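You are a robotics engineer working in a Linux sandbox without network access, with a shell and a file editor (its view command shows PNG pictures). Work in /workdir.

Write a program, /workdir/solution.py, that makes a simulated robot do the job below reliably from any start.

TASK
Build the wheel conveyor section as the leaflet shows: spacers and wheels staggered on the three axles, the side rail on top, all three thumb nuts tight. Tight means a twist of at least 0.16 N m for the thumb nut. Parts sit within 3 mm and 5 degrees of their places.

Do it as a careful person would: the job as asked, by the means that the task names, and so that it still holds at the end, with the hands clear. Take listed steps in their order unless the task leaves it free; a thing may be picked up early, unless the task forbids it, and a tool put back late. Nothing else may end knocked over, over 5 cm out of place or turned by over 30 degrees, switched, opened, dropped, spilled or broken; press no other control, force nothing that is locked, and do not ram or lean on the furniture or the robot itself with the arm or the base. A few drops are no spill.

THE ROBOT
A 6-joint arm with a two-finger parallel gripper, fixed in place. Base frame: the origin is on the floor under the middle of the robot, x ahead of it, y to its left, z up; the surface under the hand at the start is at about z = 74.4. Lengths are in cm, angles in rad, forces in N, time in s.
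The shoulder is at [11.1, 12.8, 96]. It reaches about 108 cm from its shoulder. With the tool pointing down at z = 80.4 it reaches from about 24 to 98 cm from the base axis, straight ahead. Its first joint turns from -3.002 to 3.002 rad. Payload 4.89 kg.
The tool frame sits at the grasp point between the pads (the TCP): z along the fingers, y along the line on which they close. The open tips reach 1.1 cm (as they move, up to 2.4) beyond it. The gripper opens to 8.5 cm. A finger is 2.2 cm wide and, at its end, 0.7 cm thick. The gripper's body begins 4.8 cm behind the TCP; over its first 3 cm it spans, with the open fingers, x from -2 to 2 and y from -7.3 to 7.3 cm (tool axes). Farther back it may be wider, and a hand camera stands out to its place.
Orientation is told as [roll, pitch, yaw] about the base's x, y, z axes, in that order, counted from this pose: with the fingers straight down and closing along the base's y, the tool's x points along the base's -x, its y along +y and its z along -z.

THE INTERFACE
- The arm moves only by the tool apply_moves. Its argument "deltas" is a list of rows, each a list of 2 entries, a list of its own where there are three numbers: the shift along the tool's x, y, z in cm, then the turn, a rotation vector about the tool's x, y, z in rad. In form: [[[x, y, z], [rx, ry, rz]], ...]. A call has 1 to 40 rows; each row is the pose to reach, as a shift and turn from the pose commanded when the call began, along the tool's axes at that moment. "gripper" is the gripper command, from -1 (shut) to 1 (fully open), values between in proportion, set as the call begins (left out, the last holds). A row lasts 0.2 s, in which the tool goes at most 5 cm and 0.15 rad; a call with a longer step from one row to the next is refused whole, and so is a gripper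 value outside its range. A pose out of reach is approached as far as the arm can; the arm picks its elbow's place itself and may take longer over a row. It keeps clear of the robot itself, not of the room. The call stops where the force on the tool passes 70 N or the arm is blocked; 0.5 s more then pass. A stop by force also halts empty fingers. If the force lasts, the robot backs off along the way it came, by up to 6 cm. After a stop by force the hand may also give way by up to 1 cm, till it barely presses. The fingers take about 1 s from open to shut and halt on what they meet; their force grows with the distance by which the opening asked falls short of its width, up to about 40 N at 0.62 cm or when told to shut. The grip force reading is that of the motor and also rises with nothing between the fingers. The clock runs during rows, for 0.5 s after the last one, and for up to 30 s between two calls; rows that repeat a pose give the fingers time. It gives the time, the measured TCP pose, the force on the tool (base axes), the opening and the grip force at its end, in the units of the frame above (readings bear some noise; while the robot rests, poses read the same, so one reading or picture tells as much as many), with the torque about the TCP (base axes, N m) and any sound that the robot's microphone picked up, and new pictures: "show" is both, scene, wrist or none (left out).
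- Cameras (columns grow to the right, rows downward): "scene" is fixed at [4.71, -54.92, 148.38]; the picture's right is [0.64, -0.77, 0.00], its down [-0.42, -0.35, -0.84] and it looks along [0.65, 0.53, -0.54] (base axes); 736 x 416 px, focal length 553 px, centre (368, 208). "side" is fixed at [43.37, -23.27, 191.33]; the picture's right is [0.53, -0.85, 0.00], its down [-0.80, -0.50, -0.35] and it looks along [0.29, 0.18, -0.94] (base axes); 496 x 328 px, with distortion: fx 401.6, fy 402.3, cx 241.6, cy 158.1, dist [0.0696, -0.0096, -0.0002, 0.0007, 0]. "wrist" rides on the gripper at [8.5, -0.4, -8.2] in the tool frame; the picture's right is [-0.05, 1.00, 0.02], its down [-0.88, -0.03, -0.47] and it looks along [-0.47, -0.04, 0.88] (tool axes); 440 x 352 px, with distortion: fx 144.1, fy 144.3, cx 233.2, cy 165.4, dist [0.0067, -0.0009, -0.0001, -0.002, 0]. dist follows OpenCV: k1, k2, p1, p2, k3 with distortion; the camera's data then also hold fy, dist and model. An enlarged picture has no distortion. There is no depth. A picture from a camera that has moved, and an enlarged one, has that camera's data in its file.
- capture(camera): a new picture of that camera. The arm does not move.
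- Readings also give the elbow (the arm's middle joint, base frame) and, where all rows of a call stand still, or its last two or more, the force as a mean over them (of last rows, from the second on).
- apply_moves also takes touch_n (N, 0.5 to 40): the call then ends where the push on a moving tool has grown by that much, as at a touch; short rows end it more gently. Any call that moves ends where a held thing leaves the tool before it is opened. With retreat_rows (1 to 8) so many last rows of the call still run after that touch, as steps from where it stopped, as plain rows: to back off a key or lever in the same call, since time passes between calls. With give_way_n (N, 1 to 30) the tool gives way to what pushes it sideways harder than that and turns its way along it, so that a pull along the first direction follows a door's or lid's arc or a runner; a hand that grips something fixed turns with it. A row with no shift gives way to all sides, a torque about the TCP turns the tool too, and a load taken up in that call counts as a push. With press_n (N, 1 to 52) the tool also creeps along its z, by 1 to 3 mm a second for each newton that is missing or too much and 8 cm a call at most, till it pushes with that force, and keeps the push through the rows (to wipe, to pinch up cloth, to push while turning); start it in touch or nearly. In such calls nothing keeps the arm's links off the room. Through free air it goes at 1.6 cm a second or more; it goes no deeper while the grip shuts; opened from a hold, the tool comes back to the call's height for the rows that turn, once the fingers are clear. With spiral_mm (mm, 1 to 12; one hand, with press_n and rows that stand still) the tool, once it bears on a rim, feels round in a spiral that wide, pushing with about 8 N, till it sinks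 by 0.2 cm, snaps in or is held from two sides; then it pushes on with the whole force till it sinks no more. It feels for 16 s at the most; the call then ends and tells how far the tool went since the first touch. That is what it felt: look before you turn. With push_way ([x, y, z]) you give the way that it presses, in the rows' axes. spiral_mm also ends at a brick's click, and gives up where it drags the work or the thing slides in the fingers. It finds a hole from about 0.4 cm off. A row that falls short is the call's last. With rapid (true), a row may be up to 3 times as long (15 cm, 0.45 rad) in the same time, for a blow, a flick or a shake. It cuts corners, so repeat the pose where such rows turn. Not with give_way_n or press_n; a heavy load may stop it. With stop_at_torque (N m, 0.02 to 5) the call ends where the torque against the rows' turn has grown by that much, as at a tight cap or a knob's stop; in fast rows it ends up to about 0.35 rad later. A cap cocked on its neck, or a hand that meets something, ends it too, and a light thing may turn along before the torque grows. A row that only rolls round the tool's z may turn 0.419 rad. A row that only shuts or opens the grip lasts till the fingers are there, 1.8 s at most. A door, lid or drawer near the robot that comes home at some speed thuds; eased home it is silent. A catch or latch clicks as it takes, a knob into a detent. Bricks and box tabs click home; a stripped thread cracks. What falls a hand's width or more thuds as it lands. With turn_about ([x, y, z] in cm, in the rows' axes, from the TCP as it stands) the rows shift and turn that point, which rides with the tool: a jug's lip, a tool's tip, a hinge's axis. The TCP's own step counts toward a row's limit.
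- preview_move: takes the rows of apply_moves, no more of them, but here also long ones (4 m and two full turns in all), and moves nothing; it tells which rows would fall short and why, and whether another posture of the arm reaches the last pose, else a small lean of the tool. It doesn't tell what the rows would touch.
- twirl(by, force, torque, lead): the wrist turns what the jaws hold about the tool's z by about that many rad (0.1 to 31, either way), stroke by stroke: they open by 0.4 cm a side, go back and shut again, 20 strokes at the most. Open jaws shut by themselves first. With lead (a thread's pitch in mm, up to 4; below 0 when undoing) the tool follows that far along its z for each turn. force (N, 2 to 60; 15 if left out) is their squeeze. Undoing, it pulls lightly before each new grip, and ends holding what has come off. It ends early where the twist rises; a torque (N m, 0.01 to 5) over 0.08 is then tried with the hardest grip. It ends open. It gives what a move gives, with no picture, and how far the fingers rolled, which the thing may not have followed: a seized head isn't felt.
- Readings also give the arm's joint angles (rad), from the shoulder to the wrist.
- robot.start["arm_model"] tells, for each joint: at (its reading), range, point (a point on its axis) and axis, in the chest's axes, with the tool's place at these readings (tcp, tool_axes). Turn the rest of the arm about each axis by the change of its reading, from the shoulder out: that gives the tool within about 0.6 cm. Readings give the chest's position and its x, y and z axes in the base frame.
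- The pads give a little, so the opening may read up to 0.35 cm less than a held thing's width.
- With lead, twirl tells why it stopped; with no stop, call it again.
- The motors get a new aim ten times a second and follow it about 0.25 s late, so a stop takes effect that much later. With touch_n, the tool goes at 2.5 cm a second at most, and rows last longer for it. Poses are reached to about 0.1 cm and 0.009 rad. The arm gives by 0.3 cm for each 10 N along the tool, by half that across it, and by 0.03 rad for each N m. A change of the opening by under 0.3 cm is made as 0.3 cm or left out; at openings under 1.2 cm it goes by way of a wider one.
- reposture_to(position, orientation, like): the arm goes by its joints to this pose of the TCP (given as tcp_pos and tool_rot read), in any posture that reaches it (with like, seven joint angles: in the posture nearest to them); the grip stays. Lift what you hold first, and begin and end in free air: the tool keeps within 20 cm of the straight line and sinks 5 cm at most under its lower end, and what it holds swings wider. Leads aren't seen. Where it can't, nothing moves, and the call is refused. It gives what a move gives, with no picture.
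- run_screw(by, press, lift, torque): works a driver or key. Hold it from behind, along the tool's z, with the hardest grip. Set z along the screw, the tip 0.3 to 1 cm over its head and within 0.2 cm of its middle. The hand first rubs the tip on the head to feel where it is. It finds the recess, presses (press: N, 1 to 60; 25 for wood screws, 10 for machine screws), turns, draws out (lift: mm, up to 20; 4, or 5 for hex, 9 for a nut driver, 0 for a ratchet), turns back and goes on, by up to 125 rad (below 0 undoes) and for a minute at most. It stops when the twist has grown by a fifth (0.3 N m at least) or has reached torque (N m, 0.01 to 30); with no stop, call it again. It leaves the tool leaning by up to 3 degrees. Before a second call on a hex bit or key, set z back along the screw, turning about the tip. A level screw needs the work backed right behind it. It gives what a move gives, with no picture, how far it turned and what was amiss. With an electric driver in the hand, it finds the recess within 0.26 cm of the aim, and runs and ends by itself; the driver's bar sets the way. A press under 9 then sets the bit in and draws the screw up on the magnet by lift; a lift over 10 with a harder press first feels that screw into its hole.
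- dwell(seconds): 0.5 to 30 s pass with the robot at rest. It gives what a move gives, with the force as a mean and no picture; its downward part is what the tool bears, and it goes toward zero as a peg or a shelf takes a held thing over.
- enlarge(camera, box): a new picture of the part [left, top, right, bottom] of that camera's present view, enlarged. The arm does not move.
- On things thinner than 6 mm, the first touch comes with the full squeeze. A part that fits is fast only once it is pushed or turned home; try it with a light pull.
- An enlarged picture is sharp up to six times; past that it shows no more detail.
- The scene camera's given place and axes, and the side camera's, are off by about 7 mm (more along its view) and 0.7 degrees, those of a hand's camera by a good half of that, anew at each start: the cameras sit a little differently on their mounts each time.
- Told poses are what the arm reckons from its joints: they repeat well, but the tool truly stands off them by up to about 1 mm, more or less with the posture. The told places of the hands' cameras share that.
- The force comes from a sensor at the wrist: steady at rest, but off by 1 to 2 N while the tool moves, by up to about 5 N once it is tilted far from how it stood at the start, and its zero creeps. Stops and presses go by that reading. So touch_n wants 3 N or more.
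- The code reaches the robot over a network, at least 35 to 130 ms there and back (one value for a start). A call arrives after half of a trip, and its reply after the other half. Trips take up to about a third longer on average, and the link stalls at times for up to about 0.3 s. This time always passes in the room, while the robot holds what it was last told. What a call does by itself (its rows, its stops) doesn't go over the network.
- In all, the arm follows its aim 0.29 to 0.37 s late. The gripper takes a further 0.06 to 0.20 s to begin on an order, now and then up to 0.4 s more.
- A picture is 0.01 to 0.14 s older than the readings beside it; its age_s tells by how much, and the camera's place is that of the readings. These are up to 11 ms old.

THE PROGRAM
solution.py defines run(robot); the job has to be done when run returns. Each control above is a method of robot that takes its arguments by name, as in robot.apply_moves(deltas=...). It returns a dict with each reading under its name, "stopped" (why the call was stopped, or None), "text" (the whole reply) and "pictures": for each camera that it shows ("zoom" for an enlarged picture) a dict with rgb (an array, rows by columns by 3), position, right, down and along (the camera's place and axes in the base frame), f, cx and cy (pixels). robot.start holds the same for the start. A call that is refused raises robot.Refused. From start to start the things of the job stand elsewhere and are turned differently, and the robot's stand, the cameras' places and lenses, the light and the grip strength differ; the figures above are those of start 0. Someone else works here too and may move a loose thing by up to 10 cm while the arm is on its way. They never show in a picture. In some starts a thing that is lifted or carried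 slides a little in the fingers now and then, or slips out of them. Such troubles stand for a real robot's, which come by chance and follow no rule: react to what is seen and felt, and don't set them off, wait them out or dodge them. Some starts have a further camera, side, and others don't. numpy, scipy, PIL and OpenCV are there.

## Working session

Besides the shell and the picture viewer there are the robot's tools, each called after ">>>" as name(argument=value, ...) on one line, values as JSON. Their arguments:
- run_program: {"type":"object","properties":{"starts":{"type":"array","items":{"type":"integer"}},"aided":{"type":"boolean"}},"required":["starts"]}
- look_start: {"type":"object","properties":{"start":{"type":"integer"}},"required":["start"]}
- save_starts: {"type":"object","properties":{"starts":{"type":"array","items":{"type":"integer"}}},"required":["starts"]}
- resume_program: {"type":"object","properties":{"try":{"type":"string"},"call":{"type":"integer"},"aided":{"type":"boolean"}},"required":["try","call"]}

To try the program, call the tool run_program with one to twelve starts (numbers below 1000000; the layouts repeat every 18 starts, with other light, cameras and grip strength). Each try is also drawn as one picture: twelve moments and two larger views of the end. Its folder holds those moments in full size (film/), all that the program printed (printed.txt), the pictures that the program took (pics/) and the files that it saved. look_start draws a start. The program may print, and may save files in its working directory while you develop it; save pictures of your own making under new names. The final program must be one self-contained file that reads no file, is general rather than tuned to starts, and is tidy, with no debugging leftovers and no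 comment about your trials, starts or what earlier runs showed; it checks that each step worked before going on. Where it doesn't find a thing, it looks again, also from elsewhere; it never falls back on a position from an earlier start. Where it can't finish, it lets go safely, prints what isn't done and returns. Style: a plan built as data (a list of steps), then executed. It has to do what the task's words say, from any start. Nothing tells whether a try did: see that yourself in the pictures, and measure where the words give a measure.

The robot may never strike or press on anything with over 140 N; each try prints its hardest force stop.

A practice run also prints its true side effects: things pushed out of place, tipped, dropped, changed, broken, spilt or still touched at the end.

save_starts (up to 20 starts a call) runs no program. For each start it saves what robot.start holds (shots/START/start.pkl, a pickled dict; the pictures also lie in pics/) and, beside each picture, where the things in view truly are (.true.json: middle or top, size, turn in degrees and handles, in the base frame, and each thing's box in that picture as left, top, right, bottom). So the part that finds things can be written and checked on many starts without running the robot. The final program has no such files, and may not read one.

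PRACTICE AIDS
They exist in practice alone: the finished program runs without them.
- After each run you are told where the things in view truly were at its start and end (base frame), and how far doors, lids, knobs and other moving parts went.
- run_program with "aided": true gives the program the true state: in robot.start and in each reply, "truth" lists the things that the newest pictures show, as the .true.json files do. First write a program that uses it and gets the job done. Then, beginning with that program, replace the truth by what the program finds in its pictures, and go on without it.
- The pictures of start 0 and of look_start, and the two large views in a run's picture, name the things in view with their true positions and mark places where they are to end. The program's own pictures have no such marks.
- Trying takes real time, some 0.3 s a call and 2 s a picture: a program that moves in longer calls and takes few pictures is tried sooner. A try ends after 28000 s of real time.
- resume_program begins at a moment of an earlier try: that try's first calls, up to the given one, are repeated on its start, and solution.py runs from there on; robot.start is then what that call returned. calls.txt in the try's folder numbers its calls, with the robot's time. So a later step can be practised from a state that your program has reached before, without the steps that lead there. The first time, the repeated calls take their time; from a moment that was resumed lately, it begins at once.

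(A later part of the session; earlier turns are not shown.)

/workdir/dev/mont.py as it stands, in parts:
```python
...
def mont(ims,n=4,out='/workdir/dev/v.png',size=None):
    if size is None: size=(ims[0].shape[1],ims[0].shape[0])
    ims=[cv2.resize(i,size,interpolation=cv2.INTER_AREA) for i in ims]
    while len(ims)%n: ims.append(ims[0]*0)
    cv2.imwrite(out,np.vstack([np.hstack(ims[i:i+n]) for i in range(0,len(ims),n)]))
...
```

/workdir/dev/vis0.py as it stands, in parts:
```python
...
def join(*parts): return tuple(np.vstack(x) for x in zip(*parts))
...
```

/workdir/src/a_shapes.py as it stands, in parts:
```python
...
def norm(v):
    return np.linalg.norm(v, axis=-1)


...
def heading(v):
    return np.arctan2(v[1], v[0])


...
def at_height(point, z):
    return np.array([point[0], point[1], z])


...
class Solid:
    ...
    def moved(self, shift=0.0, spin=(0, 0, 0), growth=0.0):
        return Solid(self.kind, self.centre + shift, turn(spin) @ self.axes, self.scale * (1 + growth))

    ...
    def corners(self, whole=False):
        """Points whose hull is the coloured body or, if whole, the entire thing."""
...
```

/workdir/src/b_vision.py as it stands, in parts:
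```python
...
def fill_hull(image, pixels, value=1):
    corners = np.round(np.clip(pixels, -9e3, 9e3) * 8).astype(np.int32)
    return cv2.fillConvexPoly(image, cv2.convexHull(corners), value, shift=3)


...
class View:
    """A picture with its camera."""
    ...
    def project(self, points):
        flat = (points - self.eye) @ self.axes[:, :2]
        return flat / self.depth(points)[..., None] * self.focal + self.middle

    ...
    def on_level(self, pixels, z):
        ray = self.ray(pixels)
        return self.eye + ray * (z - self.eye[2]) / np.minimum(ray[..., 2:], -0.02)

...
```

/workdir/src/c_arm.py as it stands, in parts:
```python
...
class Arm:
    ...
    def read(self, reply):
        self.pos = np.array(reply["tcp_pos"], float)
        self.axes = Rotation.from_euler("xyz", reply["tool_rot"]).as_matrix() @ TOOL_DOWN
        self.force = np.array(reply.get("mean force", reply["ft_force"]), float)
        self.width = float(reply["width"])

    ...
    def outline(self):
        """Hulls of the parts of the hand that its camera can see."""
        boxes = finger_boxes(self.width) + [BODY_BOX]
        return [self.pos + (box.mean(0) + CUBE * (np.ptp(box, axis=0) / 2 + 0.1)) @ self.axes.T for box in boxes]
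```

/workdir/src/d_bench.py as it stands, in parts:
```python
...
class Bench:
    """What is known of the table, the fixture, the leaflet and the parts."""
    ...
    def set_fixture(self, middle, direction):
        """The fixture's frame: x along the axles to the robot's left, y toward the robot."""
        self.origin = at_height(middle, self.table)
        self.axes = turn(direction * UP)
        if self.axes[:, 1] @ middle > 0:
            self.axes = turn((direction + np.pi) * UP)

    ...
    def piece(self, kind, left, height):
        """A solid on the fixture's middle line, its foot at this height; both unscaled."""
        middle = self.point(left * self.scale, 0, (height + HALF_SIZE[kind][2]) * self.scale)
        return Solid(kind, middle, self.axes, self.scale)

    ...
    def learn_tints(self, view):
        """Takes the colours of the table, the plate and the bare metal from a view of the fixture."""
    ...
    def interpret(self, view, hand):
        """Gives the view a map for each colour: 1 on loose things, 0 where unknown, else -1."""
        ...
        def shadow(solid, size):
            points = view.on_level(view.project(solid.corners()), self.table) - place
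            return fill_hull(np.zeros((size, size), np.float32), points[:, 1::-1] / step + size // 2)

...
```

```bash
cd /workdir && cat src/d_bench.py
```

```text
# ---------------------------------------------------------------- the bench

class Bench:
    """What is known of the table, the fixture, the leaflet and the parts."""

    def __init__(self):
        self.origin = np.array([0.0, 0.0, ROUGH_TABLE_Z])
        self.axes = np.eye(3)
        self.scale = 1.0
        self.tints = {}
        self.axles = []
        self.leaflet = []
        self.loose = []
        self.mounted = []
        self.seats = [BED_HEIGHT] * 3

    @property
    def table(self):
        return self.origin[2]

    @property
    def facing(self):
        """The yaw at which the hand looks squarely at the fixture from the robot's side."""
        return heading(-self.axes[:, 1])

    def set_fixture(self, middle, direction):
        """The fixture's frame: x along the axles to the robot's left, y toward the robot."""
        self.origin = at_height(middle, self.table)
        self.axes = turn(direction * UP)
        if self.axes[:, 1] @ middle > 0:
            self.axes = turn((direction + np.pi) * UP)

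    def point(self, left, front, height):
        return self.origin + self.axes @ np.array([left, front, height], float)

    def piece(self, kind, left, height):
        """A solid on the fixture's middle line, its foot at this height; both unscaled."""
        middle = self.point(left * self.scale, 0, (height + HALF_SIZE[kind][2]) * self.scale)
        return Solid(kind, middle, self.axes, self.scale)

    def base(self):
        pedestals = [self.piece("pedestal", side * 12.2, 0) for side in (-1, 1)]
        return [self.piece("plate", 0, 0), self.piece("tabs", 0, 0)] + pedestals

    def bed(self):
        return self.piece(RAIL, 0, BED_HEIGHT - 2 * HALF_SIZE[RAIL][2])

    def clamps(self):
        return [self.piece("clamp", side * 13.0, 0) for side in (-1, 1)]

    def obstacles(self, without=()):
        fixture = self.base() + [self.bed()] + self.clamps() + self.axles
        return [s for s in fixture + self.leaflet + self.mounted + self.loose if s not in without]

    def place_of(self, kind, axle):
        """Where the next part on this axle is to sit."""
        drop = (TIP_HEIGHT - self.seats[axle] - HALF_SIZE[kind][2]) * self.scale
        return Solid(kind, self.axles[axle].top - drop * UP, self.axes, self.scale)

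    def add_mounted(self, kind, axle):
        self.mounted.append(self.place_of(kind, axle))
        for index in range(3) if kind == RAIL else [axle]:
            self.seats[index] += 2 * HALF_SIZE[kind][2]

    def learn_tints(self, view):
        """Takes the colours of the table, the plate and the bare metal from a view of the fixture."""
        patches = {"table": lattice(span(24, 1), (-12, -9, 9, 12), [0]),
                   "blue": lattice(span(14, 0.5), (3.0, 3.3), [0.8]),
                   "grey": lattice(span(10, 0.5), (-0.5, 0, 0.5), [BED_HEIGHT])}
        for name, points in patches.items():
            pixels = view.project(self.origin + self.scale * points @ self.axes.T)
            self.tints[name] = np.median(log_tones(sample(view.image, pixels))[1], 0)

    def colours(self, view):
        """Sorts the view's pixels by colour."""
        light, tint = log_tones(view.image)
        table, grey = self.tints["table"], self.tints["grey"]
        to_table, to_grey, to_blue = (norm(tint - self.tints[name]) for name in ("table", "grey", "blue"))
        bare = to_table < np.minimum(to_grey, 0.15)
        light = light - np.percentile(light[bare] if bare.mean() > 0.05 else light, 60)
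        warm = tint[..., 0] > max(table[0], grey[0]) + 0.18
        green = (tint[..., 0] < min(table[0], grey[0]) - 0.15) & (tint[..., 1] < grey[1] - 0.14)
        plain = ~warm & ~green & (to_grey < to_blue)
        dark = plain & ((light < -0.75) | (light < -0.4) & (to_grey < to_table))
        return {"table": bare & ~dark, "warm": warm, "green": green, "dark": dark,
                "grey": plain & (to_grey < to_table) & (light > -0.7)}

    def interpret(self, view, hand):
        """Gives the view a map for each colour: 1 on loose things, 0 where unknown, else -1."""
        view.hide(hand + [s.moved(growth=0.02).corners(whole=True) for s in self.axles + self.mounted])
        alike = {"dark": self.clamps(), "grey": [self.bed()] + self.clamps() + self.base()[1:2]}
        for name, mask in self.colours(view).items():
            unknown = view.hidden.copy()
            known = self.base() + [self.bed()] + self.clamps() if name == "table" else alike.get(name, [])
            for solid in known + self.leaflet:
                if view.depth(solid.corners()).min() > 1:
                    fill_hull(unknown, view.project(solid.corners()))
            mask = cv2.morphologyEx((mask & (unknown == 0)).astype(np.uint8), cv2.MORPH_OPEN, disc(3))
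            if name != "table":
                cv2.drawContours(mask, outer_contours(mask), -1, 1, cv2.FILLED)
            view.masks[name] = (2 * mask.astype(np.float32) - 1) * (unknown == 0)
        return view

    def resting_poses(self, kind, place):
        """The ways that a part can rest on the table, in groups that differ only in yaw."""
        yaws = [turn(a * UP) for a in np.arange(0, np.pi, np.pi / (60 if kind == RAIL else 12))]
        on_side = [yaw @ turn([np.pi / 2, 0, 0]) for yaw in yaws]
        groups = [yaws if kind == RAIL else yaws[:1], on_side]
        if kind == NUT:
            groups += [[axes * [1, -1, -1] for axes in group] for group in groups]
        groups = [[Solid(kind, place, axes, self.scale) for axes in group] for group in groups]
        return [[s.moved((self.table - group[0].lowest) * UP) for s in group] for group in groups]

    def detect(self, view, kinds):
        """The loose parts of these kinds in an interpreted view, taken to rest on the table."""
        found = []
        for colour in sorted({COLOUR[kind] for kind in kinds}):
            same = [kind for kind in COLOUR if COLOUR[kind] == colour]
            least, widest = (30, 45) if RAIL in same else (1.5, 20)
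            for contour in outer_contours(view.masks[colour] > 0):
                shape = view.on_level(contour[:, 0], self.table)
                place = (shape.min(0) + shape.max(0)) / 2
                extent = np.ptp(shape, axis=0).max()
                steep = unit(view.eye - place)[2] > 0.45
                if steep and extent < widest and cv2.contourArea(shape[:, :2].astype(np.float32)) > least:
                    found += self._explain_patch(view, same, contour, place, extent)
        return [part for part in found if part.kind in kinds]

    def _explain_patch(self, view, kinds, contour, place, extent):
        """Covers one coloured patch with the outlines of parts, seen on the table's plane."""
        step, margin = (0.3, 9) if RAIL in kinds else (0.1, 2.5)
        ticks = span(extent / 2 + margin, step)
        ground = (place + lattice(ticks, ticks, [0])).reshape(len(ticks), len(ticks), 3)
        own = cv2.drawContours(np.zeros_like(view.hidden), [contour], -1, 1, cv2.FILLED)
        evidence = sample(np.minimum(view.masks[COLOUR[kinds[0]]], own), view.project(ground), outside=0)
        bare = sample(view.masks["table"], view.project(ground), outside=0)

        def shadow(solid, size):
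            points = view.on_level(view.project(solid.corners()), self.table) - place
            return fill_hull(np.zeros((size, size), np.float32), points[:, 1::-1] / step + size // 2)

        def best_match(group):
            matches = []
            for solid in group:
                stencil = shadow(solid, 2 * int((norm(solid.half) + 5) / step) + 1)
                _, gain, _, (j, i) = cv2.minMaxLoc(cv2.filter2D(evidence, -1, stencil, borderType=cv2.BORDER_REPLICATE))
                matches.append((gain, gain / stencil.sum(), solid.moved(ground[i, j] - place)))
            return max(matches, key=lambda match: match[0])

        parts = []
        for _ in range(4):
            if (evidence > 0.5).sum() * step ** 2 < 1.5:
                break
            matches = [best_match(group) for kind in kinds for group in self.resting_poses(kind, place)]
            matches = [match for match in matches if match[1] > 0.4]
            if not matches:
                break
            most = max(match[0] for match in matches)
            fits = [(gain / most, fit(solid, [view], (0.5, 0.5, 0.02), (0, 0, 0.2)))
                    for gain, _, solid in matches if gain > 0.7 * most]
            part = max(fits, key=lambda f: 0.5 * f[0] + f[1].quality + 0.1 * (f[1].axis[2] > 0.9))[1]
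            inside = shadow(part, len(ticks))
            around = bare[cv2.dilate(inside, disc(17)) > cv2.dilate(inside, disc(7))]
            evidence[cv2.dilate(inside, disc(5)) > 0] = -0.2
            pixels = view.project(part.corners())
            framed = np.all(pixels > 0) and np.all(pixels < view.size)
            if framed and part.quality > 0.35 and around.size and (around < -0.5).mean() < 0.6:
                parts.append(part)
        return parts

    def revise(self, view, kinds):
        """Brings the list of loose parts up to date with an interpreted view."""
        def gone(part):
            points = part.centre + 0.7 * (part.corners() - part.centre)
            return sample(view.masks[COLOUR[part.kind]], view.project(points), outside=0).mean() < -0.5

        self.loose = [part for part in self.loose if not gone(part)]
        found = self.detect(view, kinds)
        for part in found:
            if all(part.quality > min(old.quality, 0.8) for old in self.twins(part)):
                self.note(part)
        return found

    def twins(self, part):
        """The listed parts that this one would overlap."""
        return [old for old in self.loose if COLOUR[old.kind] == COLOUR[part.kind]
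                and min(old.distance(part.centre), part.distance(old.centre)) < 0.4]

    def note(self, part):
        twins = self.twins(part)
        self.loose = [old for old in self.loose if old not in twins] + [part]

    def forget(self, part):
        self.loose = [old for old in self.loose if old is not part]

    def find_leaflet(self, view):
        """Finds the leaflet by the straight foot of its paper. Returns whether it did."""
        step = 0.25
        lefts, backs = span(50, step), np.arange(10, 50, step)
        ground = (self.origin + lattice(lefts, -backs, [0]) @ self.axes.T).reshape(len(lefts), len(backs), 3)
        colours = self.colours(view)
        paper = ~(colours["table"] | colours["warm"] | colours["dark"]) & (view.hidden == 0)
        paper = (sample(paper.astype(np.float32), view.project(ground), outside=0) > 0.5).astype(np.uint8)
        cv2.drawContours(paper, outer_contours(paper), -1, 1, cv2.FILLED)
        paper = cv2.morphologyEx(cv2.morphologyEx(paper, cv2.MORPH_CLOSE, disc(5)), cv2.MORPH_OPEN, np.ones((3, 25)))
        foot = np.c_[lefts, -backs[paper.argmax(1)]][paper.any(1)]
        lines = [foot[np.abs((foot - a) @ (unit(b - a)[::-1] * [1, -1])) < 0.5]
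                 for a, b in itertools.combinations(foot[::12], 2)]
        foot = max(lines, key=len, default=[])
        if len(foot) * step < 25:
            return False
        foot = max(np.split(foot, np.nonzero(np.diff(foot[:, 0]) > 8)[0] + 1), key=len)
        ends = [self.point(x, np.polyval(np.polyfit(*foot.T, 1), x), 0) for x in foot[[0, -1], 0]]
        width = norm(ends[1] - ends[0]) + 1.5
        axes = turn(heading(ends[0] - ends[1]) * UP) @ turn([np.pi / 3, 0, 0])
        middle = np.mean(ends, 0) + axes[:, 1] * HALF_SIZE["leaflet"][1] * width
        self.leaflet = [Solid("leaflet", middle, axes, width)]
        return True
```

```bash
cd /workdir && cat dev/t_det.py && cat dev/cal0.py && cat dev/mont.py && cat solution.py
```

```text
import sys,time,pickle,os; sys.path.insert(0,'dev')
exec(''.join(open('src/'+f).read() for f in sorted(os.listdir('src'))[:4]))
from mont import mont
np.set_printoptions(precision=2,suppress=True,linewidth=200)
if 'fix' in sys.argv:
  ref={}
  for s in sorted(map(int,os.listdir('shots')),key=lambda s:(s%18,s)):
    d=pickle.load(open(f'shots/{s}/start.pkl','rb'))
    f=[blue_plates(View(p),75.2) for p in d['pictures'].values()]
    m=agreed_plates(sum(f,[]))
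    print(s,[len(x) for x in f],[(*x[0][:2].round().astype(int).tolist(),) for x in m],end=' | ')
  sys.exit()
for s0 in (18,20,21,26,32):
    L=pickle.load(open(f'data/c{s0}.pkl','rb')); m=L[-1]; x,s,tips=pickle.load(open(f'data/k{s0}.pkl','rb'))
    b=Bench(); b.scale=s; b.origin[2]=tips[1][2]-18.1*s; b.set_fixture(tips[1],heading(tips[2]-tips[1]))
    b.axles=[b.piece('axle',k*7.6,3.2) for k in (-1,0,1)]
    v=View([e for e in L if e['tag']=='over'][0]['pic'],x); b.learn_tints(v); print(s0,b.tints)
    p=fit(b.base()[0],[v],(1,1,.02),(0,0,.1),.03); print('plate',p.centre-b.base()[0].centre,p.scale/s,p.quality)
    def hand(e):
        a=Arm.__new__(Arm); a.pos,a.axes,a.width=e['p'],e['R'],e.get('w',8.5); return a.outline()
    e=[e for e in L if e['tag']=='over1'][0]; v=View(e['pic'],x); v.hide(hand(e)); print('leaf',b.find_leaflet(v),[( (l.centre-l.axes[:,1]*l.half[1]-b.origin)@b.axes,l.scale) for l in b.leaflet])
    t=time.time()
    for e in L:
        if e['tag'].startswith('survey'): b.revise(b.interpret(View(e['pic'],x),hand(e)),list(COLOUR))
    print('time',time.time()-t)
    T=np.array([t['centre'] for t in m['truth']])
    print('; '.join('%s %.2f e%.1f%s'%(p.kind[:2],p.quality,norm(T-p.centre).min(),'' if p.axis[2]>.9 else ' LYING') for p in sorted(b.loose,key=lambda p:p.kind)))
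    for e in L:
        if e['tag'].startswith('pre'): print('   ',e['tag'],['%s %.2f e%.2f az%.1f'%(p.kind[:2],p.quality,norm((T-p.centre)[:,:2]).min(),p.axis[2]) for p in b.detect(b.interpret(View(e['pic'],x),hand(e)),list(COLOUR))],end='')
    print()
import sys; sys.path.insert(0,'/workdir/dev')
from vis0 import *
from mont import mont
np.set_printoptions(precision=3,suppress=True,linewidth=200)
def hub(v,P,s):
    f=np.log(v.feat+6); red=f[...,0]-f[...,1]
    g=np.stack(np.meshgrid(np.arange(-1.5,1.5,.08),np.arange(-1.5,1.5,.08),[0]),-1).reshape(-1,1,3)+P
    a=np.arange(24)*np.pi/12; ring=np.stack([np.cos(a),np.sin(a),0*a],1)
    def m(r):
        c=np.log(v.sample(v.project(g+r*s*ring))+6); return (c[...,0]-c[...,2]).mean(1)
    sc=m(1.25)-m(.88); c=g[np.argmax(sc),0]
    if sc.max()<.3: return None
    o=lambda x,v: circle(np.array([x[0],x[1],P[2]]),UP,x[2],v.p)
    x,q=fit(o,[c[0],c[1],1.06*s],[v],(5,3,2))
    if q<.9: return None
    return v.project([x[0],x[1],P[2]]),x[2]/s
def calib(s0,use=None,fprior=.01,verbose=True):
    L=pickle.load(open(f'/workdir/data/c{s0}.pkl','rb')); m=L[-1]
    s=[x for x in m['truth'] if x['name']=='side rail'][0]['size'][0]/24
    obs=[]
    for e in L:
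        t=e['tag'].split()
        if t[0]=='cal' and t[2]=='wheel' and (use is None or int(t[1]) in use):
            v=View(e['pic']); h=hub(v,e['P'],s)
            if h: obs.append((v,int(t[3]),h[0],int(t[1]),h[1]))
    def res(x):
        r=[]
        for v,j,uv,i,_ in obs:
            v.correct(x); P=x[7+3*j:10+3*j]; r.append(np.cross(v.ray(uv),P-v.p))
        return np.concatenate([np.concatenate(r)/.02,x[:3]/.4,x[3:6]/.008,x[6:7]/fprior,(x[7:]-np.ravel(m['wh']))/3])
    o=least_squares(res,np.r_[np.zeros(7),np.ravel(m['wh'])])
    r=o.fun[:3*len(obs)].reshape(-1,3)*.02
    cov=np.linalg.inv(o.jac.T@o.jac)
    if verbose:
      print(s0,len(obs),'dp tool',m['camR']@o.x[:3],'sd',np.sqrt(np.diag(m['camR']@cov[:3,:3]@m['camR'].T)),'rot mrad',o.x[3:7]*1e3,np.sqrt(np.diag(cov))[3:7]*1e3,'rms',np.sqrt((r**2).sum(1).mean()).round(3))
      print('   ',(o.x[7:]-np.ravel(m['wh'])+np.tile([0,0,.8-.8*s],4)))
    return L,m,s,o.x
if __name__=='__main__':
  for s0 in (18,20,21,26,32,45):
    calib(s0); calib(s0,fprior=1e-5)
import sys,cv2,numpy as np,glob
def mont(ims,n=4,out='/workdir/dev/v.png',size=None):
    if size is None: size=(ims[0].shape[1],ims[0].shape[0])
    ims=[cv2.resize(i,size,interpolation=cv2.INTER_AREA) for i in ims]
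    while len(ims)%n: ims.append(ims[0]*0)
    cv2.imwrite(out,np.vstack([np.hstack(ims[i:i+n]) for i in range(0,len(ims),n)]))
if __name__=='__main__':
    n=int(sys.argv[1]); ims=[]
    for f in sys.argv[2:]:
        im=cv2.imread(f); cv2.putText(im,f.split('/')[-1][:-4],(3,14),0,.5,(0,255,255),1); ims.append(im)
    mont(ims,n)
import sys; sys.path.insert(0,'/workdir/dev')
from base import *
from vis0 import *
import base
base.print=lambda *a: None
def run(robot):
    a=Arm(robot); Z=UP
    sv=View(robot.start['pictures']['scene'])
    def szoom(P,z,tag):
        u,v=sv.project(P); hw,hh=368/z,208/z
        pic=robot.enlarge(camera='scene',box=[int(max(0,u-hw)),int(max(0,v-hh)),int(min(736,u+hw)),int(min(416,v+hh))])['pictures']['zoom']
        a.log.append(dict(pic=pic,p=a.p,R=a.R,tag=tag,w=a.last['width']))
    P=np.array([58,-18,100.]); d=unit(P-sv.p); az=np.arctan2(d[1],d[0]); el=np.arcsin(-d[2])
    T=Rot.from_rotvec(np.array([-np.sin(az),np.cos(az),0])*min(el,.7)).as_matrix()
    for y,w in ((az,8.5),(az,3),(az-np.pi/2,3),(az+np.pi/2,8.5)):
        a.go(P,T@rot(az)); a.go(P,T@rot(y),gripper=w/4.25-1,hold=2); szoom(a.p-a.R[:,2]*9,1.9,'grip')
    a.go(P,rot(0))
    for xy in ([55,10],[62,-35],[90,15]):
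      for w in (0,3.4,6.4,8.5)[:4 if xy[0]==55 else 1]:
        a.go([*xy,100],gripper=w/4.25-1); a.go([*xy,78]); r=a.go([*xy,75],step=.1,touch_n=3); print(xy,r['width'],r['tcp_pos'][2],r['ft_force']); a.go([*xy,100])
    r=a.go([101,15,100]); print(r['text'][-330:],r['tcp_pos'],r['stopped']); r=robot.apply_moves(deltas=[[[5,0,0],[0,0,0]],[[10,0,0],[0,0,0]]]); print(r['tcp_pos'],r['tool_rot'])
    a.save()
```

View /workdir/start0/pics/000_scene.png

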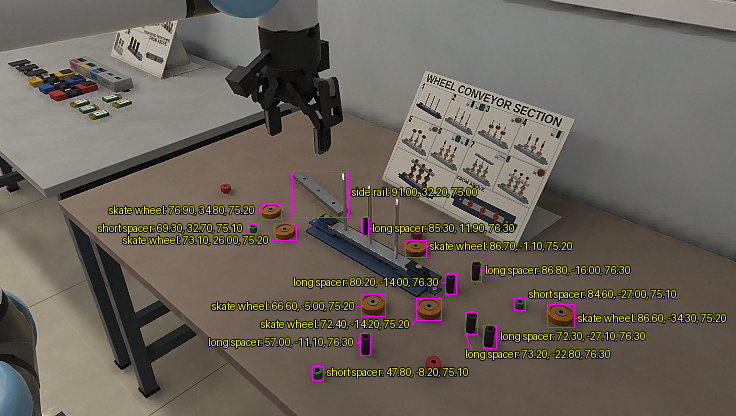

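```bash
cd /workdir && cat dev/base.py && cat dev/prof.py | head -60 && ls runs/006_start18 runs/009_start26
```

```text
import numpy as np, cv2, time, pickle
from scipy.spatial.transform import Rotation as Rot
DOWN=np.diag([-1.,1,-1])
def rot(yaw,pitch=0.):
    return Rot.from_euler('xyz',[0,pitch,yaw]).as_matrix()@DOWN
class Arm:
    def __init__(s,robot):
        s.r=robot; s.take(robot.start); s.cp,s.cR=s.p.copy(),s.R.copy(); s.log=[]
        s.w=robot.capture(camera='wrist')['pictures']['wrist']
        s.full=robot.enlarge(camera='wrist',box=[0,0,440,352])['pictures']['zoom']
        C=np.array([s.w['right'],s.w['down'],s.w['along']]).T
        s.camR=s.R.T@C; s.camp=s.R.T@(s.w['position']-s.p)
    def take(s,r):
        s.last=r; s.p=np.array(r['tcp_pos']); s.R=Rot.from_euler('xyz',r['tool_rot']).as_matrix()@DOWN
    def go(s,p,R=None,step=4.,hold=0,**kw):
        R=s.cR if R is None else R; p=np.array(p,float)
        d=s.cR.T@(p-s.cp); v=Rot.from_matrix(s.cR.T@R).as_rotvec()
        n=max(1,int(np.ceil(max(np.linalg.norm(d)/step,np.linalg.norm(v)/.13))))
        rows=[[(d*k/n).tolist(),(v*k/n).tolist()] for k in range(1,n+1)]
        rows+=[rows[-1]]*hold
        r=s.r.apply_moves(deltas=rows,**kw); s.take(r)
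        s.cp,s.cR=p,R
        print('go',p.round(2),'err',(s.p-p).round(2),Rot.from_matrix(s.R@R.T).as_rotvec().round(3),'F',r['ft_force'],'w',r['width'],r['finger_force'],'t',r['time_s'],r['stopped'])
        if r['stopped']: s.cp,s.cR=s.p.copy(),s.R.copy(); print(r['text'])
        return r
    def zoom(s,P,z=4,tag=''):
        c=s.camR.T@(s.R.T@(np.array(P)-s.p)-s.camp); f=s.w
        u=f['cx']+f['f']*c[0]/c[2]; v=f['cy']+f['f']*c[1]/c[2]
        hw,hh=220/z,176/z
        u=np.clip(u,hw,440-hw); v=np.clip(v,hh,352-hh)
        pic=s.r.enlarge(camera='wrist',box=[int(round(x)) for x in (u-hw,v-hh,u+hw,v+hh)])['pictures']['zoom']
        s.log.append(dict(pic=pic,p=s.p,R=s.R,tag=tag,P=P,w=s.last['width']))
        return pic
    def save(s): pickle.dump(s.log,open('log.pkl','wb'))
import sys; sys.path.insert(0,'/workdir/dev')
from cal0 import *
from scipy.ndimage import maximum_filter
def escore(v,P,T,d=1.0,sat=6):
    uv=v.project(P); t=unit(v.project(P+.01*T)-uv+1e-12); n=t[...,::-1]*[1,-1]
    g=np.linalg.norm(v.sample(uv+d*n)-v.sample(uv-d*n),axis=-1)
    return (g/(g+sat)).mean(-1)
def profile(vc,rs,zs,half=np.pi):
    M=np.zeros((len(zs),len(rs)))
    for v,c in vc:
        P,T=circle(np.zeros(3),UP,1,v.p-c,half)
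        for i,z in enumerate(zs):
            M[i]+=escore(v,c+z*UP+rs[:,None,None]*P,T,.6,8)/len(vc)
    return M
def peaks(M,rs,zs,n=8):
    i,j=np.nonzero(M==maximum_filter(M,7)); k=np.argsort(-M[i,j])[:n]
    return ' '.join('(r%.2f z%.2f %.2f)'%(rs[b],zs[a],M[a,b]) for a,b in zip(i[k],j[k]))
if __name__=='__main__':
  for s0 in (18,20,21,26,32):
    L,m,s,x=calib(s0,fprior=1e-5,verbose=False)
    W=x[7:].reshape(4,3); vc=[]
    for e in L:
        t=e['tag'].split()
        if t[0]=='cal' and t[2]=='wheel':
            v=View(e['pic'],x)
            if hub(v,W[int(t[3])],s): vc.append((v,W[int(t[3])]))
    rs=np.arange(.3,2.8,.01); zs=np.arange(-2,.4,.02)
    print(s0,'s',round(s,3),'wheel',peaks(profile(vc,rs,zs),rs/s,zs/s))
    tips=[];vc=[]
    for j in range(3):
        V=[View(e['pic'],x) for e in L if e['tag'].startswith('cal') and e['tag'].endswith('tip %d'%j)]
        c=m['tips'][j]
        for span,st in ((1.5,.1),(.15,.015)):
            a=np.arange(-span,span,st); g=np.stack(np.meshgrid(a,a,a),-1).reshape(-1,1,3)
            sc=0
            for v in V:
                P,T=join(circle(c,UP,.29*s,v.p,n=16),flanks(c,UP,.4*s,-3,-.2,v.p,8)); sc=sc+escore(v,g+P,T,max(.7,st*25))
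            c=c+g[np.argmax(sc),0]
        tips.append(c); vc+=[(v,c) for v in V]
    tips=np.array(tips); print('  tips',tips.ravel(),'pitch/s',np.linalg.norm(np.diff(tips,axis=0),axis=1)/s,'height/s',(tips[:,2].mean()-W[:,2].mean())/s+1.6)
    rs=np.arange(.2,.5,.005); zs=np.arange(-2.2,.4,.02)
    print('  tip',peaks(profile(vc,rs,zs,1.4),rs,zs,4))
    zs=np.arange(-17,-12,.02); print('  foot',peaks(profile(vc,rs,zs,1.4),rs/s,zs/s,2))
    pickle.dump((x,s,tips),open(f'/workdir/data/k{s0}.pkl','wb'))
runs/006_start18:
calls.txt
film
film.png
pics
printed.txt
solution.py

runs/009_start26:
calls.txt
film
film.png
log.pkl
log.txt
pics
printed.txt
res.pkl
solution.py
```

```bash
cd /workdir && cat > dev/t_long.py <<'E'
import sys,time,pickle,os; sys.path.insert(0,'dev')
exec(''.join(open('src/'+f).read() for f in sorted(os.listdir('src'))[:4]))
from mont import mont
np.set_printoptions(precision=2,suppress=True,linewidth=200)
ims=[]
for s0 in (18,20,21,26,32):
    L=pickle.load(open(f'data/c{s0}.pkl','rb')); m=L[-1]; x,s,tips=pickle.load(open(f'data/k{s0}.pkl','rb'))
    b=Bench(); b.scale=s; b.origin[2]=tips[1][2]-18.1*s; b.set_fixture(tips[1],heading(tips[2]-tips[1]))
    b.axles=[b.piece('axle',k*7.6,3.2) for k in (-1,0,1)]
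    v=View([e for e in L if e['tag']=='over'][0]['pic'],x); b.learn_tints(v); print(s0,b.tints)
    def hand(e):
        a=Arm.__new__(Arm); a.pos,a.axes,a.width=e['p'],e['R'],e.get('w',8.5); return a.outline()
    for e in L:
        if e['tag'].startswith('pre long'):
            v=b.interpret(View(e['pic'],x),hand(e))
            ims.append(np.ascontiguousarray(e['pic']['rgb'][...,::-1]))
            ims.append(np.dstack([(v.masks[k]*127+127).astype(np.uint8) for k in ('dark','table','grey')]))
mont(ims,4,size=(330,264))
E
python3 dev/t_long.py
```

```text
18 {'table': array([ 0.14, -0.27], dtype=float32), 'blue': array([-0.05,  0.34], dtype=float32), 'grey': array([0.03, 0.05], dtype=float32)}
20 {'table': array([ 0.08, -0.07], dtype=float32), 'blue': array([-0.34,  0.3 ], dtype=float32), 'grey': array([-0.07,  0.09], dtype=float32)}
21 {'table': array([ 0.03, -0.24], dtype=float32), 'blue': array([-0.16,  0.31], dtype=float32), 'grey': array([-0.07,  0.08], dtype=float32)}
26 {'table': array([ 0.03, -0.28], dtype=float32), 'blue': array([-0.32,  0.15], dtype=float32), 'grey': array([-0.1 , -0.06], dtype=float32)}
32 {'table': array([ 0.12, -0.18], dtype=float32), 'blue': array([-0.3 ,  0.25], dtype=float32), 'grey': array([-0.02,  0.08], dtype=float32)}
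```

View /workdir/dev/v.png

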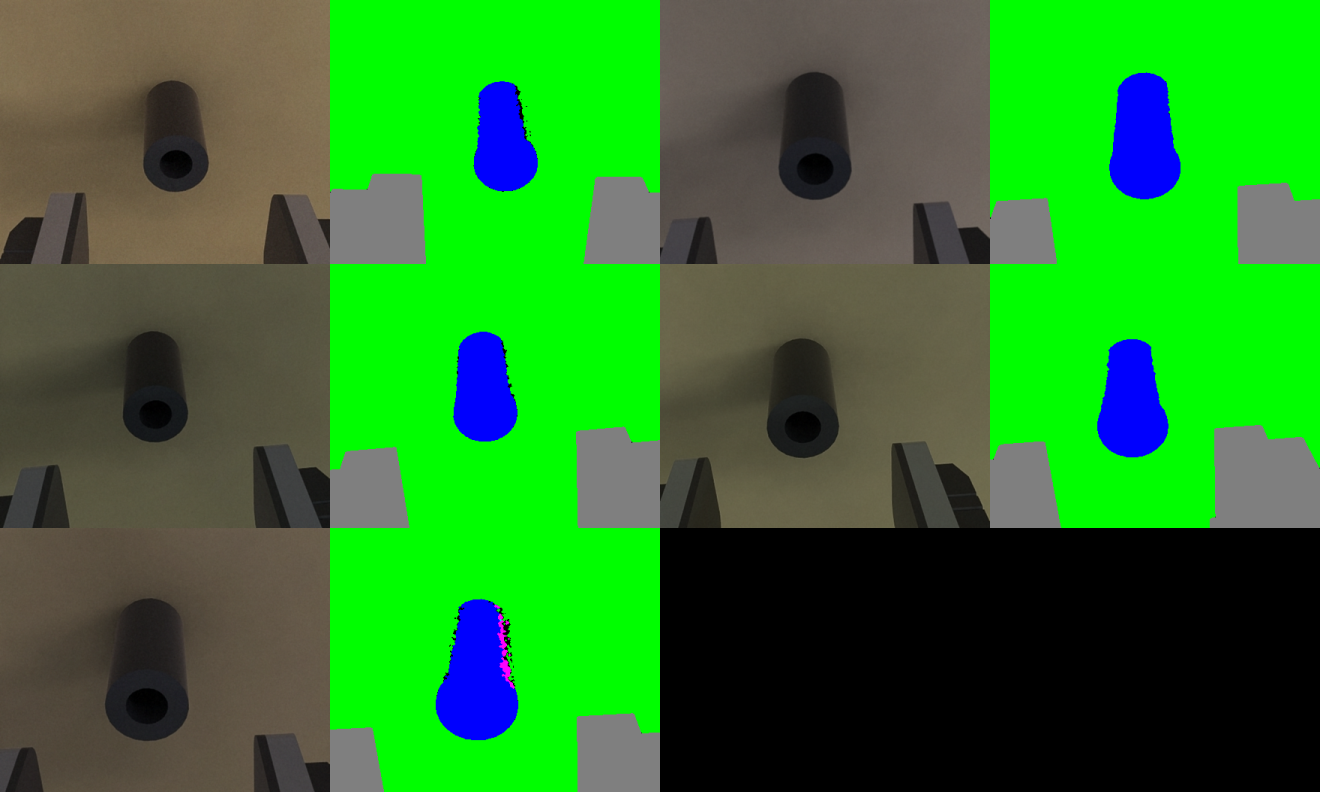

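```bash
cd /workdir && python3 - <<'E'
import re
s=open('src/d_bench.py').read()
old=s[s.index("        def shadow(solid, size):"):s.index("        parts = []\n        for _ in range(4):")]
new='''        def shadow(solid, about, size):
            points = view.on_level(view.project(solid.corners()), self.table) - about
            return fill_hull(np.zeros((size, size), np.float32), points[:, 1::-1] / step + size // 2)

        def match(solid):
            stencil = shadow(solid, solid.centre, 2 * int((norm(solid.half) + 5) / step) + 1)
            _, gain, _, (j, i) = cv2.minMaxLoc(cv2.filter2D(evidence, -1, stencil, borderType=cv2.BORDER_REPLICATE))
            return gain, gain / stencil.sum(), solid.moved(at_height(ground[i, j] - solid.centre, 0))

        def best_match(group):
            return match(max(map(match, group), key=lambda found: found[0])[2])

'''
s=s.replace(old,new).replace("shadow(part, len(ticks))","shadow(part, place, len(ticks))").replace("matches = [match for match in matches if match[1] > 0.4]","matches = [found for found in matches if found[1] > 0.4]").replace("most = max(match[0] for match in matches)","most = max(found[0] for found in matches)")
open('src/d_bench.py','w').write(s)
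E
python3 dev/t_det.py | grep -v tints; cat runs/006_start18/solution.py; cat runs/009_start26/solution.py
```

```text
18 {'table': array([ 0.14, -0.27], dtype=float32), 'blue': array([-0.05,  0.34], dtype=float32), 'grey': array([0.03, 0.05], dtype=float32)}
plate [-0.06 -0.01  0.  ] 1.010672306610368 0.6145408891381756
leaf True [(array([  4.62, -25.19,   0.  ]), np.float64(33.371750366390216))]
time 6.892305612564087
lo 0.92 e0.1; lo 0.95 e0.1; lo 0.94 e0.1; lo 0.96 e0.2; lo 0.97 e0.1; lo 0.98 e0.1; sh 1.00 e0.2; sh 0.93 e0.1; si 1.00 e0.2; th 0.59 e1.4 LYING; th 0.98 e12.0; th 1.00 e5.3; th 0.91 e17.0; wh 0.95 e0.2; wh 0.98 e0.2; wh 0.92 e0.1; wh 0.90 e0.1
    pre short spacer ['sh 1.00 e0.13 az1.0']    pre long spacer ['lo 0.98 e0.14 az1.0']    pre skate wheel ['wh 0.99 e0.12 az1.0']
20 {'table': array([ 0.08, -0.07], dtype=float32), 'blue': array([-0.34,  0.3 ], dtype=float32), 'grey': array([-0.07,  0.09], dtype=float32)}
plate [-0.   -0.02  0.  ] 1.010096567229601 0.5063919463465291
leaf False []
time 5.826035022735596
lo 0.97 e0.2; lo 0.97 e0.2; lo 0.87 e0.2; lo 0.97 e0.2; lo 0.97 e0.2; lo 0.95 e0.2; sh 0.97 e0.2; sh 0.98 e0.2; sh 0.98 e0.2; si 0.42 e0.4; th 0.97 e9.2; th 0.90 e19.7; th 0.96 e6.7; wh 0.96 e0.2; wh 0.89 e0.2; wh 0.94 e0.2; wh 0.93 e0.2; wh 0.97 e0.2
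    pre short spacer ['sh 0.97 e0.06 az1.0']    pre long spacer ['lo 0.96 e0.08 az1.0']    pre skate wheel ['wh 0.99 e0.05 az1.0']    pre side rail ['th 0.37 e9.96 az0.0']
21 {'table': array([ 0.03, -0.24], dtype=float32), 'blue': array([-0.16,  0.31], dtype=float32), 'grey': array([-0.07,  0.08], dtype=float32)}
plate [-0.   0.3  0. ] 1.0277895466121563 0.8724516138674752
leaf True [(array([  4.25, -18.59,  -0.  ]), np.float64(28.72325329537559))]
time 7.298918962478638
lo 0.93 e0.2; lo 0.96 e0.2; lo 0.97 e0.2; lo 0.96 e0.2; lo 0.96 e0.2; lo 0.96 e0.2; sh 0.99 e0.2; sh 0.98 e0.2; sh 0.98 e0.2; si 0.46 e30.6; th 0.95 e12.6; th 0.99 e10.1; th 0.90 e8.8; wh 0.96 e0.1; wh 0.94 e0.2; wh 0.91 e0.1; wh 0.93 e0.1; wh 0.89 e0.1; wh 0.92 e0.1
    pre short spacer ['sh 0.99 e0.05 az1.0']    pre long spacer ['lo 0.96 e0.05 az1.0']    pre skate wheel ['wh 0.99 e0.05 az1.0']    pre side rail ['th 0.99 e8.81 az1.0']
26 {'table': array([ 0.03, -0.28], dtype=float32), 'blue': array([-0.32,  0.15], dtype=float32), 'grey': array([-0.1 , -0.06], dtype=float32)}
plate [-0.01  0.03  0.  ] 1.0095498367264957 0.5022061801245136
leaf True [(array([ -1.87, -28.23,   0.  ]), np.float64(30.31488850501096))]
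time 7.6090264320373535
lo 0.94 e0.1; lo 0.88 e0.1; lo 0.97 e0.1; lo 0.96 e0.1; lo 0.96 e0.2; lo 0.98 e0.1; sh 0.99 e0.1; sh 0.99 e0.1; sh 0.99 e0.1; si 1.00 e0.1; th 0.99 e18.1; th 0.98 e14.5; th 0.98 e12.8; wh 0.98 e0.1; wh 0.91 e0.1; wh 0.95 e0.1; wh 0.96 e0.2; wh 0.90 e0.1; wh 0.92 e0.1
    pre short spacer ['sh 0.98 e0.08 az1.0']    pre long spacer ['lo 0.96 e0.10 az1.0']    pre skate wheel ['wh 0.99 e0.01 az1.0']    pre side rail []
32 {'table': array([ 0.12, -0.18], dtype=float32), 'blue': array([-0.3 ,  0.25], dtype=float32), 'grey': array([-0.02,  0.08], dtype=float32)}
plate [-0.01 -0.06  0.  ] 1.0119454803689099 0.7857289249377866
leaf True [(array([ -3.  , -29.91,   0.  ]), np.float64(40.13699443879963))]
time 6.7153425216674805
lo 0.91 e0.1; lo 0.91 e0.1; lo 0.92 e0.1; lo 0.98 e0.2; lo 0.98 e0.2; lo 0.98 e0.1; sh 0.97 e0.2; sh 0.99 e0.2; sh 0.98 e0.1; si 1.00 e0.2; th 0.94 e12.3; th 1.00 e18.8; th 0.90 e5.9; wh 0.99 e0.1; wh 0.94 e0.1; wh 0.95 e0.1; wh 0.93 e0.1; wh 0.93 e0.1; wh 0.96 e0.1
    pre short spacer ['sh 1.00 e0.07 az1.0']    pre long spacer ['lo 0.93 e0.07 az1.0']    pre skate wheel ['wh 1.00 e0.04 az1.0']    pre side rail []
import sys; sys.path.insert(0,'/workdir/dev')
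from base import *
import base
from fix import View,find_fixture
base.print=lambda *a: None
def tiles(a,tag):
    for y in (0,115):
        for x in (10,148,286):
            pic=a.r.enlarge(camera='wrist',box=[x,y,x+150,y+120])['pictures']['zoom']
            a.log.append(dict(pic=pic,p=a.p,R=a.R,tag=tag))
def run(robot):
    a=Arm(robot); truth=robot.start['truth']
    c=[o for p in robot.start['pictures'].values() for o in find_fixture(View(p))]
    F=np.median([o[0] for o in c],0); ang=min(c,key=lambda o:np.linalg.norm(o[0]-F))[1]
    def frame(F,ang):
        n=np.array([-np.sin(ang),np.cos(ang),0]); n*=np.sign(n[:2]@F)
        return np.array([*F,0]),n,np.array([-n[1],n[0],0]),np.arctan2(n[1],n[0])
    F,n,t,yaw=frame(F,ang); Z=np.array([0,0,1.])
    a.go(F+108*Z+2*n,rot(yaw),hold=1)
    pic=a.zoom(F+75*Z,2,'over')
    c=find_fixture(View(pic),z=74.5)
    if c: F,n,t,yaw=frame(*c[0][:2])
    print('fixture',F.round(1),round(yaw,3),len(c))
    a.zoom(F+75*Z,1,'over1')
    for k in (-32,0,32):
        a.go(F+112*Z-6*n+k*t,rot(yaw),hold=1); tiles(a,'survey%d'%k)
    rail=[x for x in truth if x['name']=='side rail'][0]; s=rail['size'][0]/24; z0=rail['foot_top_z'][0]
    tips=[F+k*7.5*s*t+(z0+18*s)*Z for k in (-1,0,1)]
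    wh=sorted([np.array(x['centre'])+[0,0,.8] for x in truth if x['name']=='skate wheel'],key=lambda p:np.linalg.norm(p[:2]-F[:2]))[:4]
    for i,(dn,dt,dz,dy,pitch) in enumerate([(4,0,6,0,0),(4,-6,4,0,0),(4,6,4,0,0),(0,3,4,1.5,0),(0,-3,4,-1.5,0),(2,0,7,0,-.35),(0,0,4,0,.35),(0,0,14,0,0)]):
        a.go(tips[1]+dn*n+dt*t+dz*Z,rot(yaw+dy,pitch),hold=2)
        for j,P in enumerate(tips): a.zoom(P-1.0*Z,6,'cal %d tip %d'%(i,j))
        for j,P in enumerate(wh): a.zoom(P,6,'cal %d wheel %d'%(i,j))
    allp=np.array([x['centre'] for x in truth])
    for name,w in (('short spacer',4),('long spacer',4),('skate wheel',7),('side rail',5)):
        def free(x):
            p=np.array(x['centre']); d=np.sort(np.linalg.norm(allp-p,axis=1))[1]
            q=p-F
            return min(d,np.hypot(max(abs(q@t)-15,0),q@n)-6,90-np.hypot(*p[:2]))
        x=max([x for x in truth if x['name']==name],key=free)
        P=np.array([*x['centre'][:2],z0]); y=yaw
        if name=='side rail':
            if np.hypot(*P[:2])>93: continue
            y=np.radians(x['yaw']); y=yaw-1.0+((y-yaw+1.0+np.pi/2)%np.pi-np.pi/2)
        h=x['size'][2]; g=2.65+(1.2 if h>3 else 0)-(.25 if w==7 else 0)
        a.go(P+25*Z,rot(y),gripper=w/4.25-1)
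        a.go(P+9*Z,hold=1); a.zoom(P+h/2*Z,2 if name=='side rail' else 5,'pre '+name)
        a.go(P+g*Z,hold=1,step=2); a.zoom(P+h/2*Z,4,'at '+name)
        r=a.go(P+g*Z,gripper=-1); a.zoom(P+h/2*Z,4,'shut '+name)
        r=a.go(P+(g+22)*Z,hold=1); a.zoom(P+(h/2+22)*Z,4,'held '+name)
        print(name,r['width'],r['finger_force'],r['ft_force'],x['size'])
        a.go(tips[1]+(g+1)*Z,rot(yaw-np.pi/2 if name=='side rail' else yaw),hold=1); a.zoom(tips[1]+(1+h/2)*Z,4,'over '+name)
        if name=='side rail': a.zoom(tips[1],1,'over1 '+name)
        a.go(P+(g+22)*Z,rot(y)); a.go(P+(g+2)*Z); a.go(P+g*Z,touch_n=4); a.go(a.cp,gripper=w/4.25-1); a.go(P+25*Z)
    a.log.append(dict(tag='meta',truth=truth,F=F,yaw=yaw,w=a.w,camp=a.camp,camR=a.camR,tips=tips,wh=wh))
    a.save()
import sys; sys.path.insert(0,'/workdir/dev')
from base import *
from vis0 import *
import base
base.print=lambda *a: None
def run(robot):
    out=open('log.txt','w')
    def pr(*a): print(*a,file=out,flush=True)
    a=Arm(robot); Z=UP; rng=np.random.default_rng(0)
    x,s,tips=pickle.load(open('/workdir/data/k26.pkl','rb')); z0=74.2; yaw=1.645; s=1.081
    sc=robot.start['pictures']['scene']; sv=View(sc)
    def szoom(P,z,tag):
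        u,v=sv.project(P); hw,hh=368/z,208/z
        pic=robot.enlarge(camera='scene',box=[int(max(0,u-hw)),int(max(0,v-hh)),int(min(736,u+hw)),int(min(416,v+hh))])['pictures']['zoom']
        a.log.append(dict(pic=pic,p=a.p,R=a.R,tag=tag,w=a.last['width']))
    P=np.array([40,52,100.]); d=unit(P-sv.p); az=np.arctan2(d[1],d[0]); el=np.arcsin(-d[2]); pr('el',el,az)
    T=Rot.from_rotvec(np.array([-np.sin(az),np.cos(az),0])*min(el,.7)).as_matrix()
    a.go(P+8*Z,rot(.7))
    ys=sorted([(az+k*np.pi/2+np.pi-.7)%(2*np.pi)-np.pi+.7 for k in range(4)],key=lambda y:abs(y-.7))[:2]
    for y in ys:
        for w in (8.5,6.5,3.5):
            a.go(P,T@rot(y),gripper=w/4.25-1,hold=2); szoom(a.p-a.R[:,2]*9,2.6,'grip')
    a.go(P+8*Z,rot(yaw)); szoom(tips[1]-10*Z,4,'fixture'); szoom(tips[1]+[5,35,-5],3,'leaflet')
    N=np.array([5,38.7,z0+1])
    for dy,pi,dz in ((0,0,6),(1.3,0,5),(-1.3,0,5),(-1.3,-.5,7),(-1.3,-.8,7),(-1.3,.3,6)):
        a.go(N+(dz+8)*Z,rot(yaw+dy,pi)); a.go(N+dz*Z-(a.R[:,2]*[8,8,0] if pi<0 else 0),hold=1); a.zoom(N,5,'nut')
    a.go(a.cp+20*Z); a.go(a.cp,rot(yaw))
    res=[]
    for k,P,R_,h,g in (('sk',[-19.9,51.9,z0],2.4,1.6,2.3),('lo',[23.2,39.8,z0],.9,3.8,3.5)):
        P=np.array(P); w=2*R_*s+1.6
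        def outline(c,v):
            if k=='sk': return join(*[circle(c+zz*s*Z,Z,r*s,v.p) for r,zz in ((.445,1.6),(1.05,1.6),(1.99,1.6))],circle(c+.12*s*Z,Z,2.4*s,v.p,1))
            return join(circle(c+h*s*Z,Z,.445*s,v.p),circle(c+h*s*Z,Z,.9*s,v.p),circle(c,Z,.9*s,v.p,1.3),flanks(c,Z,.9*s,0,h*s,v.p))
        a.go(P+27*Z,rot(yaw),gripper=w/4.25-1); a.go(P+9*Z,hold=1)
        v=View(a.zoom(P+h/2*Z,4,'pre '+k),x); c,q=fit(outline,P,[v],(12,8,4,2)); pr('pre',c,q); P[:2]=c[:2]
        a.go(P+(g+1)*Z); a.go(P+g*Z,step=.5); r=a.go(P+g*Z,gripper=-1); pr('g',a.p[2]-z0); a.go(P+28*Z,hold=1)
        a.go(tips[1]+(g+1)*Z,hold=1)
        v=View(a.zoom(a.p-(g-h/2)*Z,4,'held '+k),x); c,q=fit(outline,a.p-g*Z,[v],(12,8,4,2,2)); off=a.R.T@(c-a.p); pr('held',off,q)
        for it in range(36):
            o=np.r_[rng.uniform(-.17,.17,2),0]
            T=tips[1]-a.cR@off+o
            a.go(T+.4*Z,step=1); e0=a.p+a.R@off-tips[1]
            r=a.go(T-2.6*Z,step=.25,touch_n=6); e=a.p+a.R@off-tips[1]; F=r['ft_force']; e2=F2=None
            if r['stopped']:
                r2=a.go(a.cp-.3*Z,step=.15,hold=2); F2=r2['mean force']; e2=a.p+a.R@off-tips[1]
            res.append((k,e0,e,F,e2,F2))
            a.go(a.cp+(.5-e[2])*Z,step=1)
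        v=View(a.zoom(a.p-(g-h/2)*Z,4,'held '+k),x); c,q=fit(outline,a.p-g*Z,[v],(12,8,4,2,2)); pr('held after',a.R.T@(c-a.p),q)
        a.go(a.cp+3*Z); a.go(P+28*Z); a.go(P+(g+1)*Z); a.go(P+g*Z,touch_n=4); a.go(a.cp,gripper=w/4.25-1); a.go(P+28*Z)
    pickle.dump(res,open('res.pkl','wb'))
    a.save()
```

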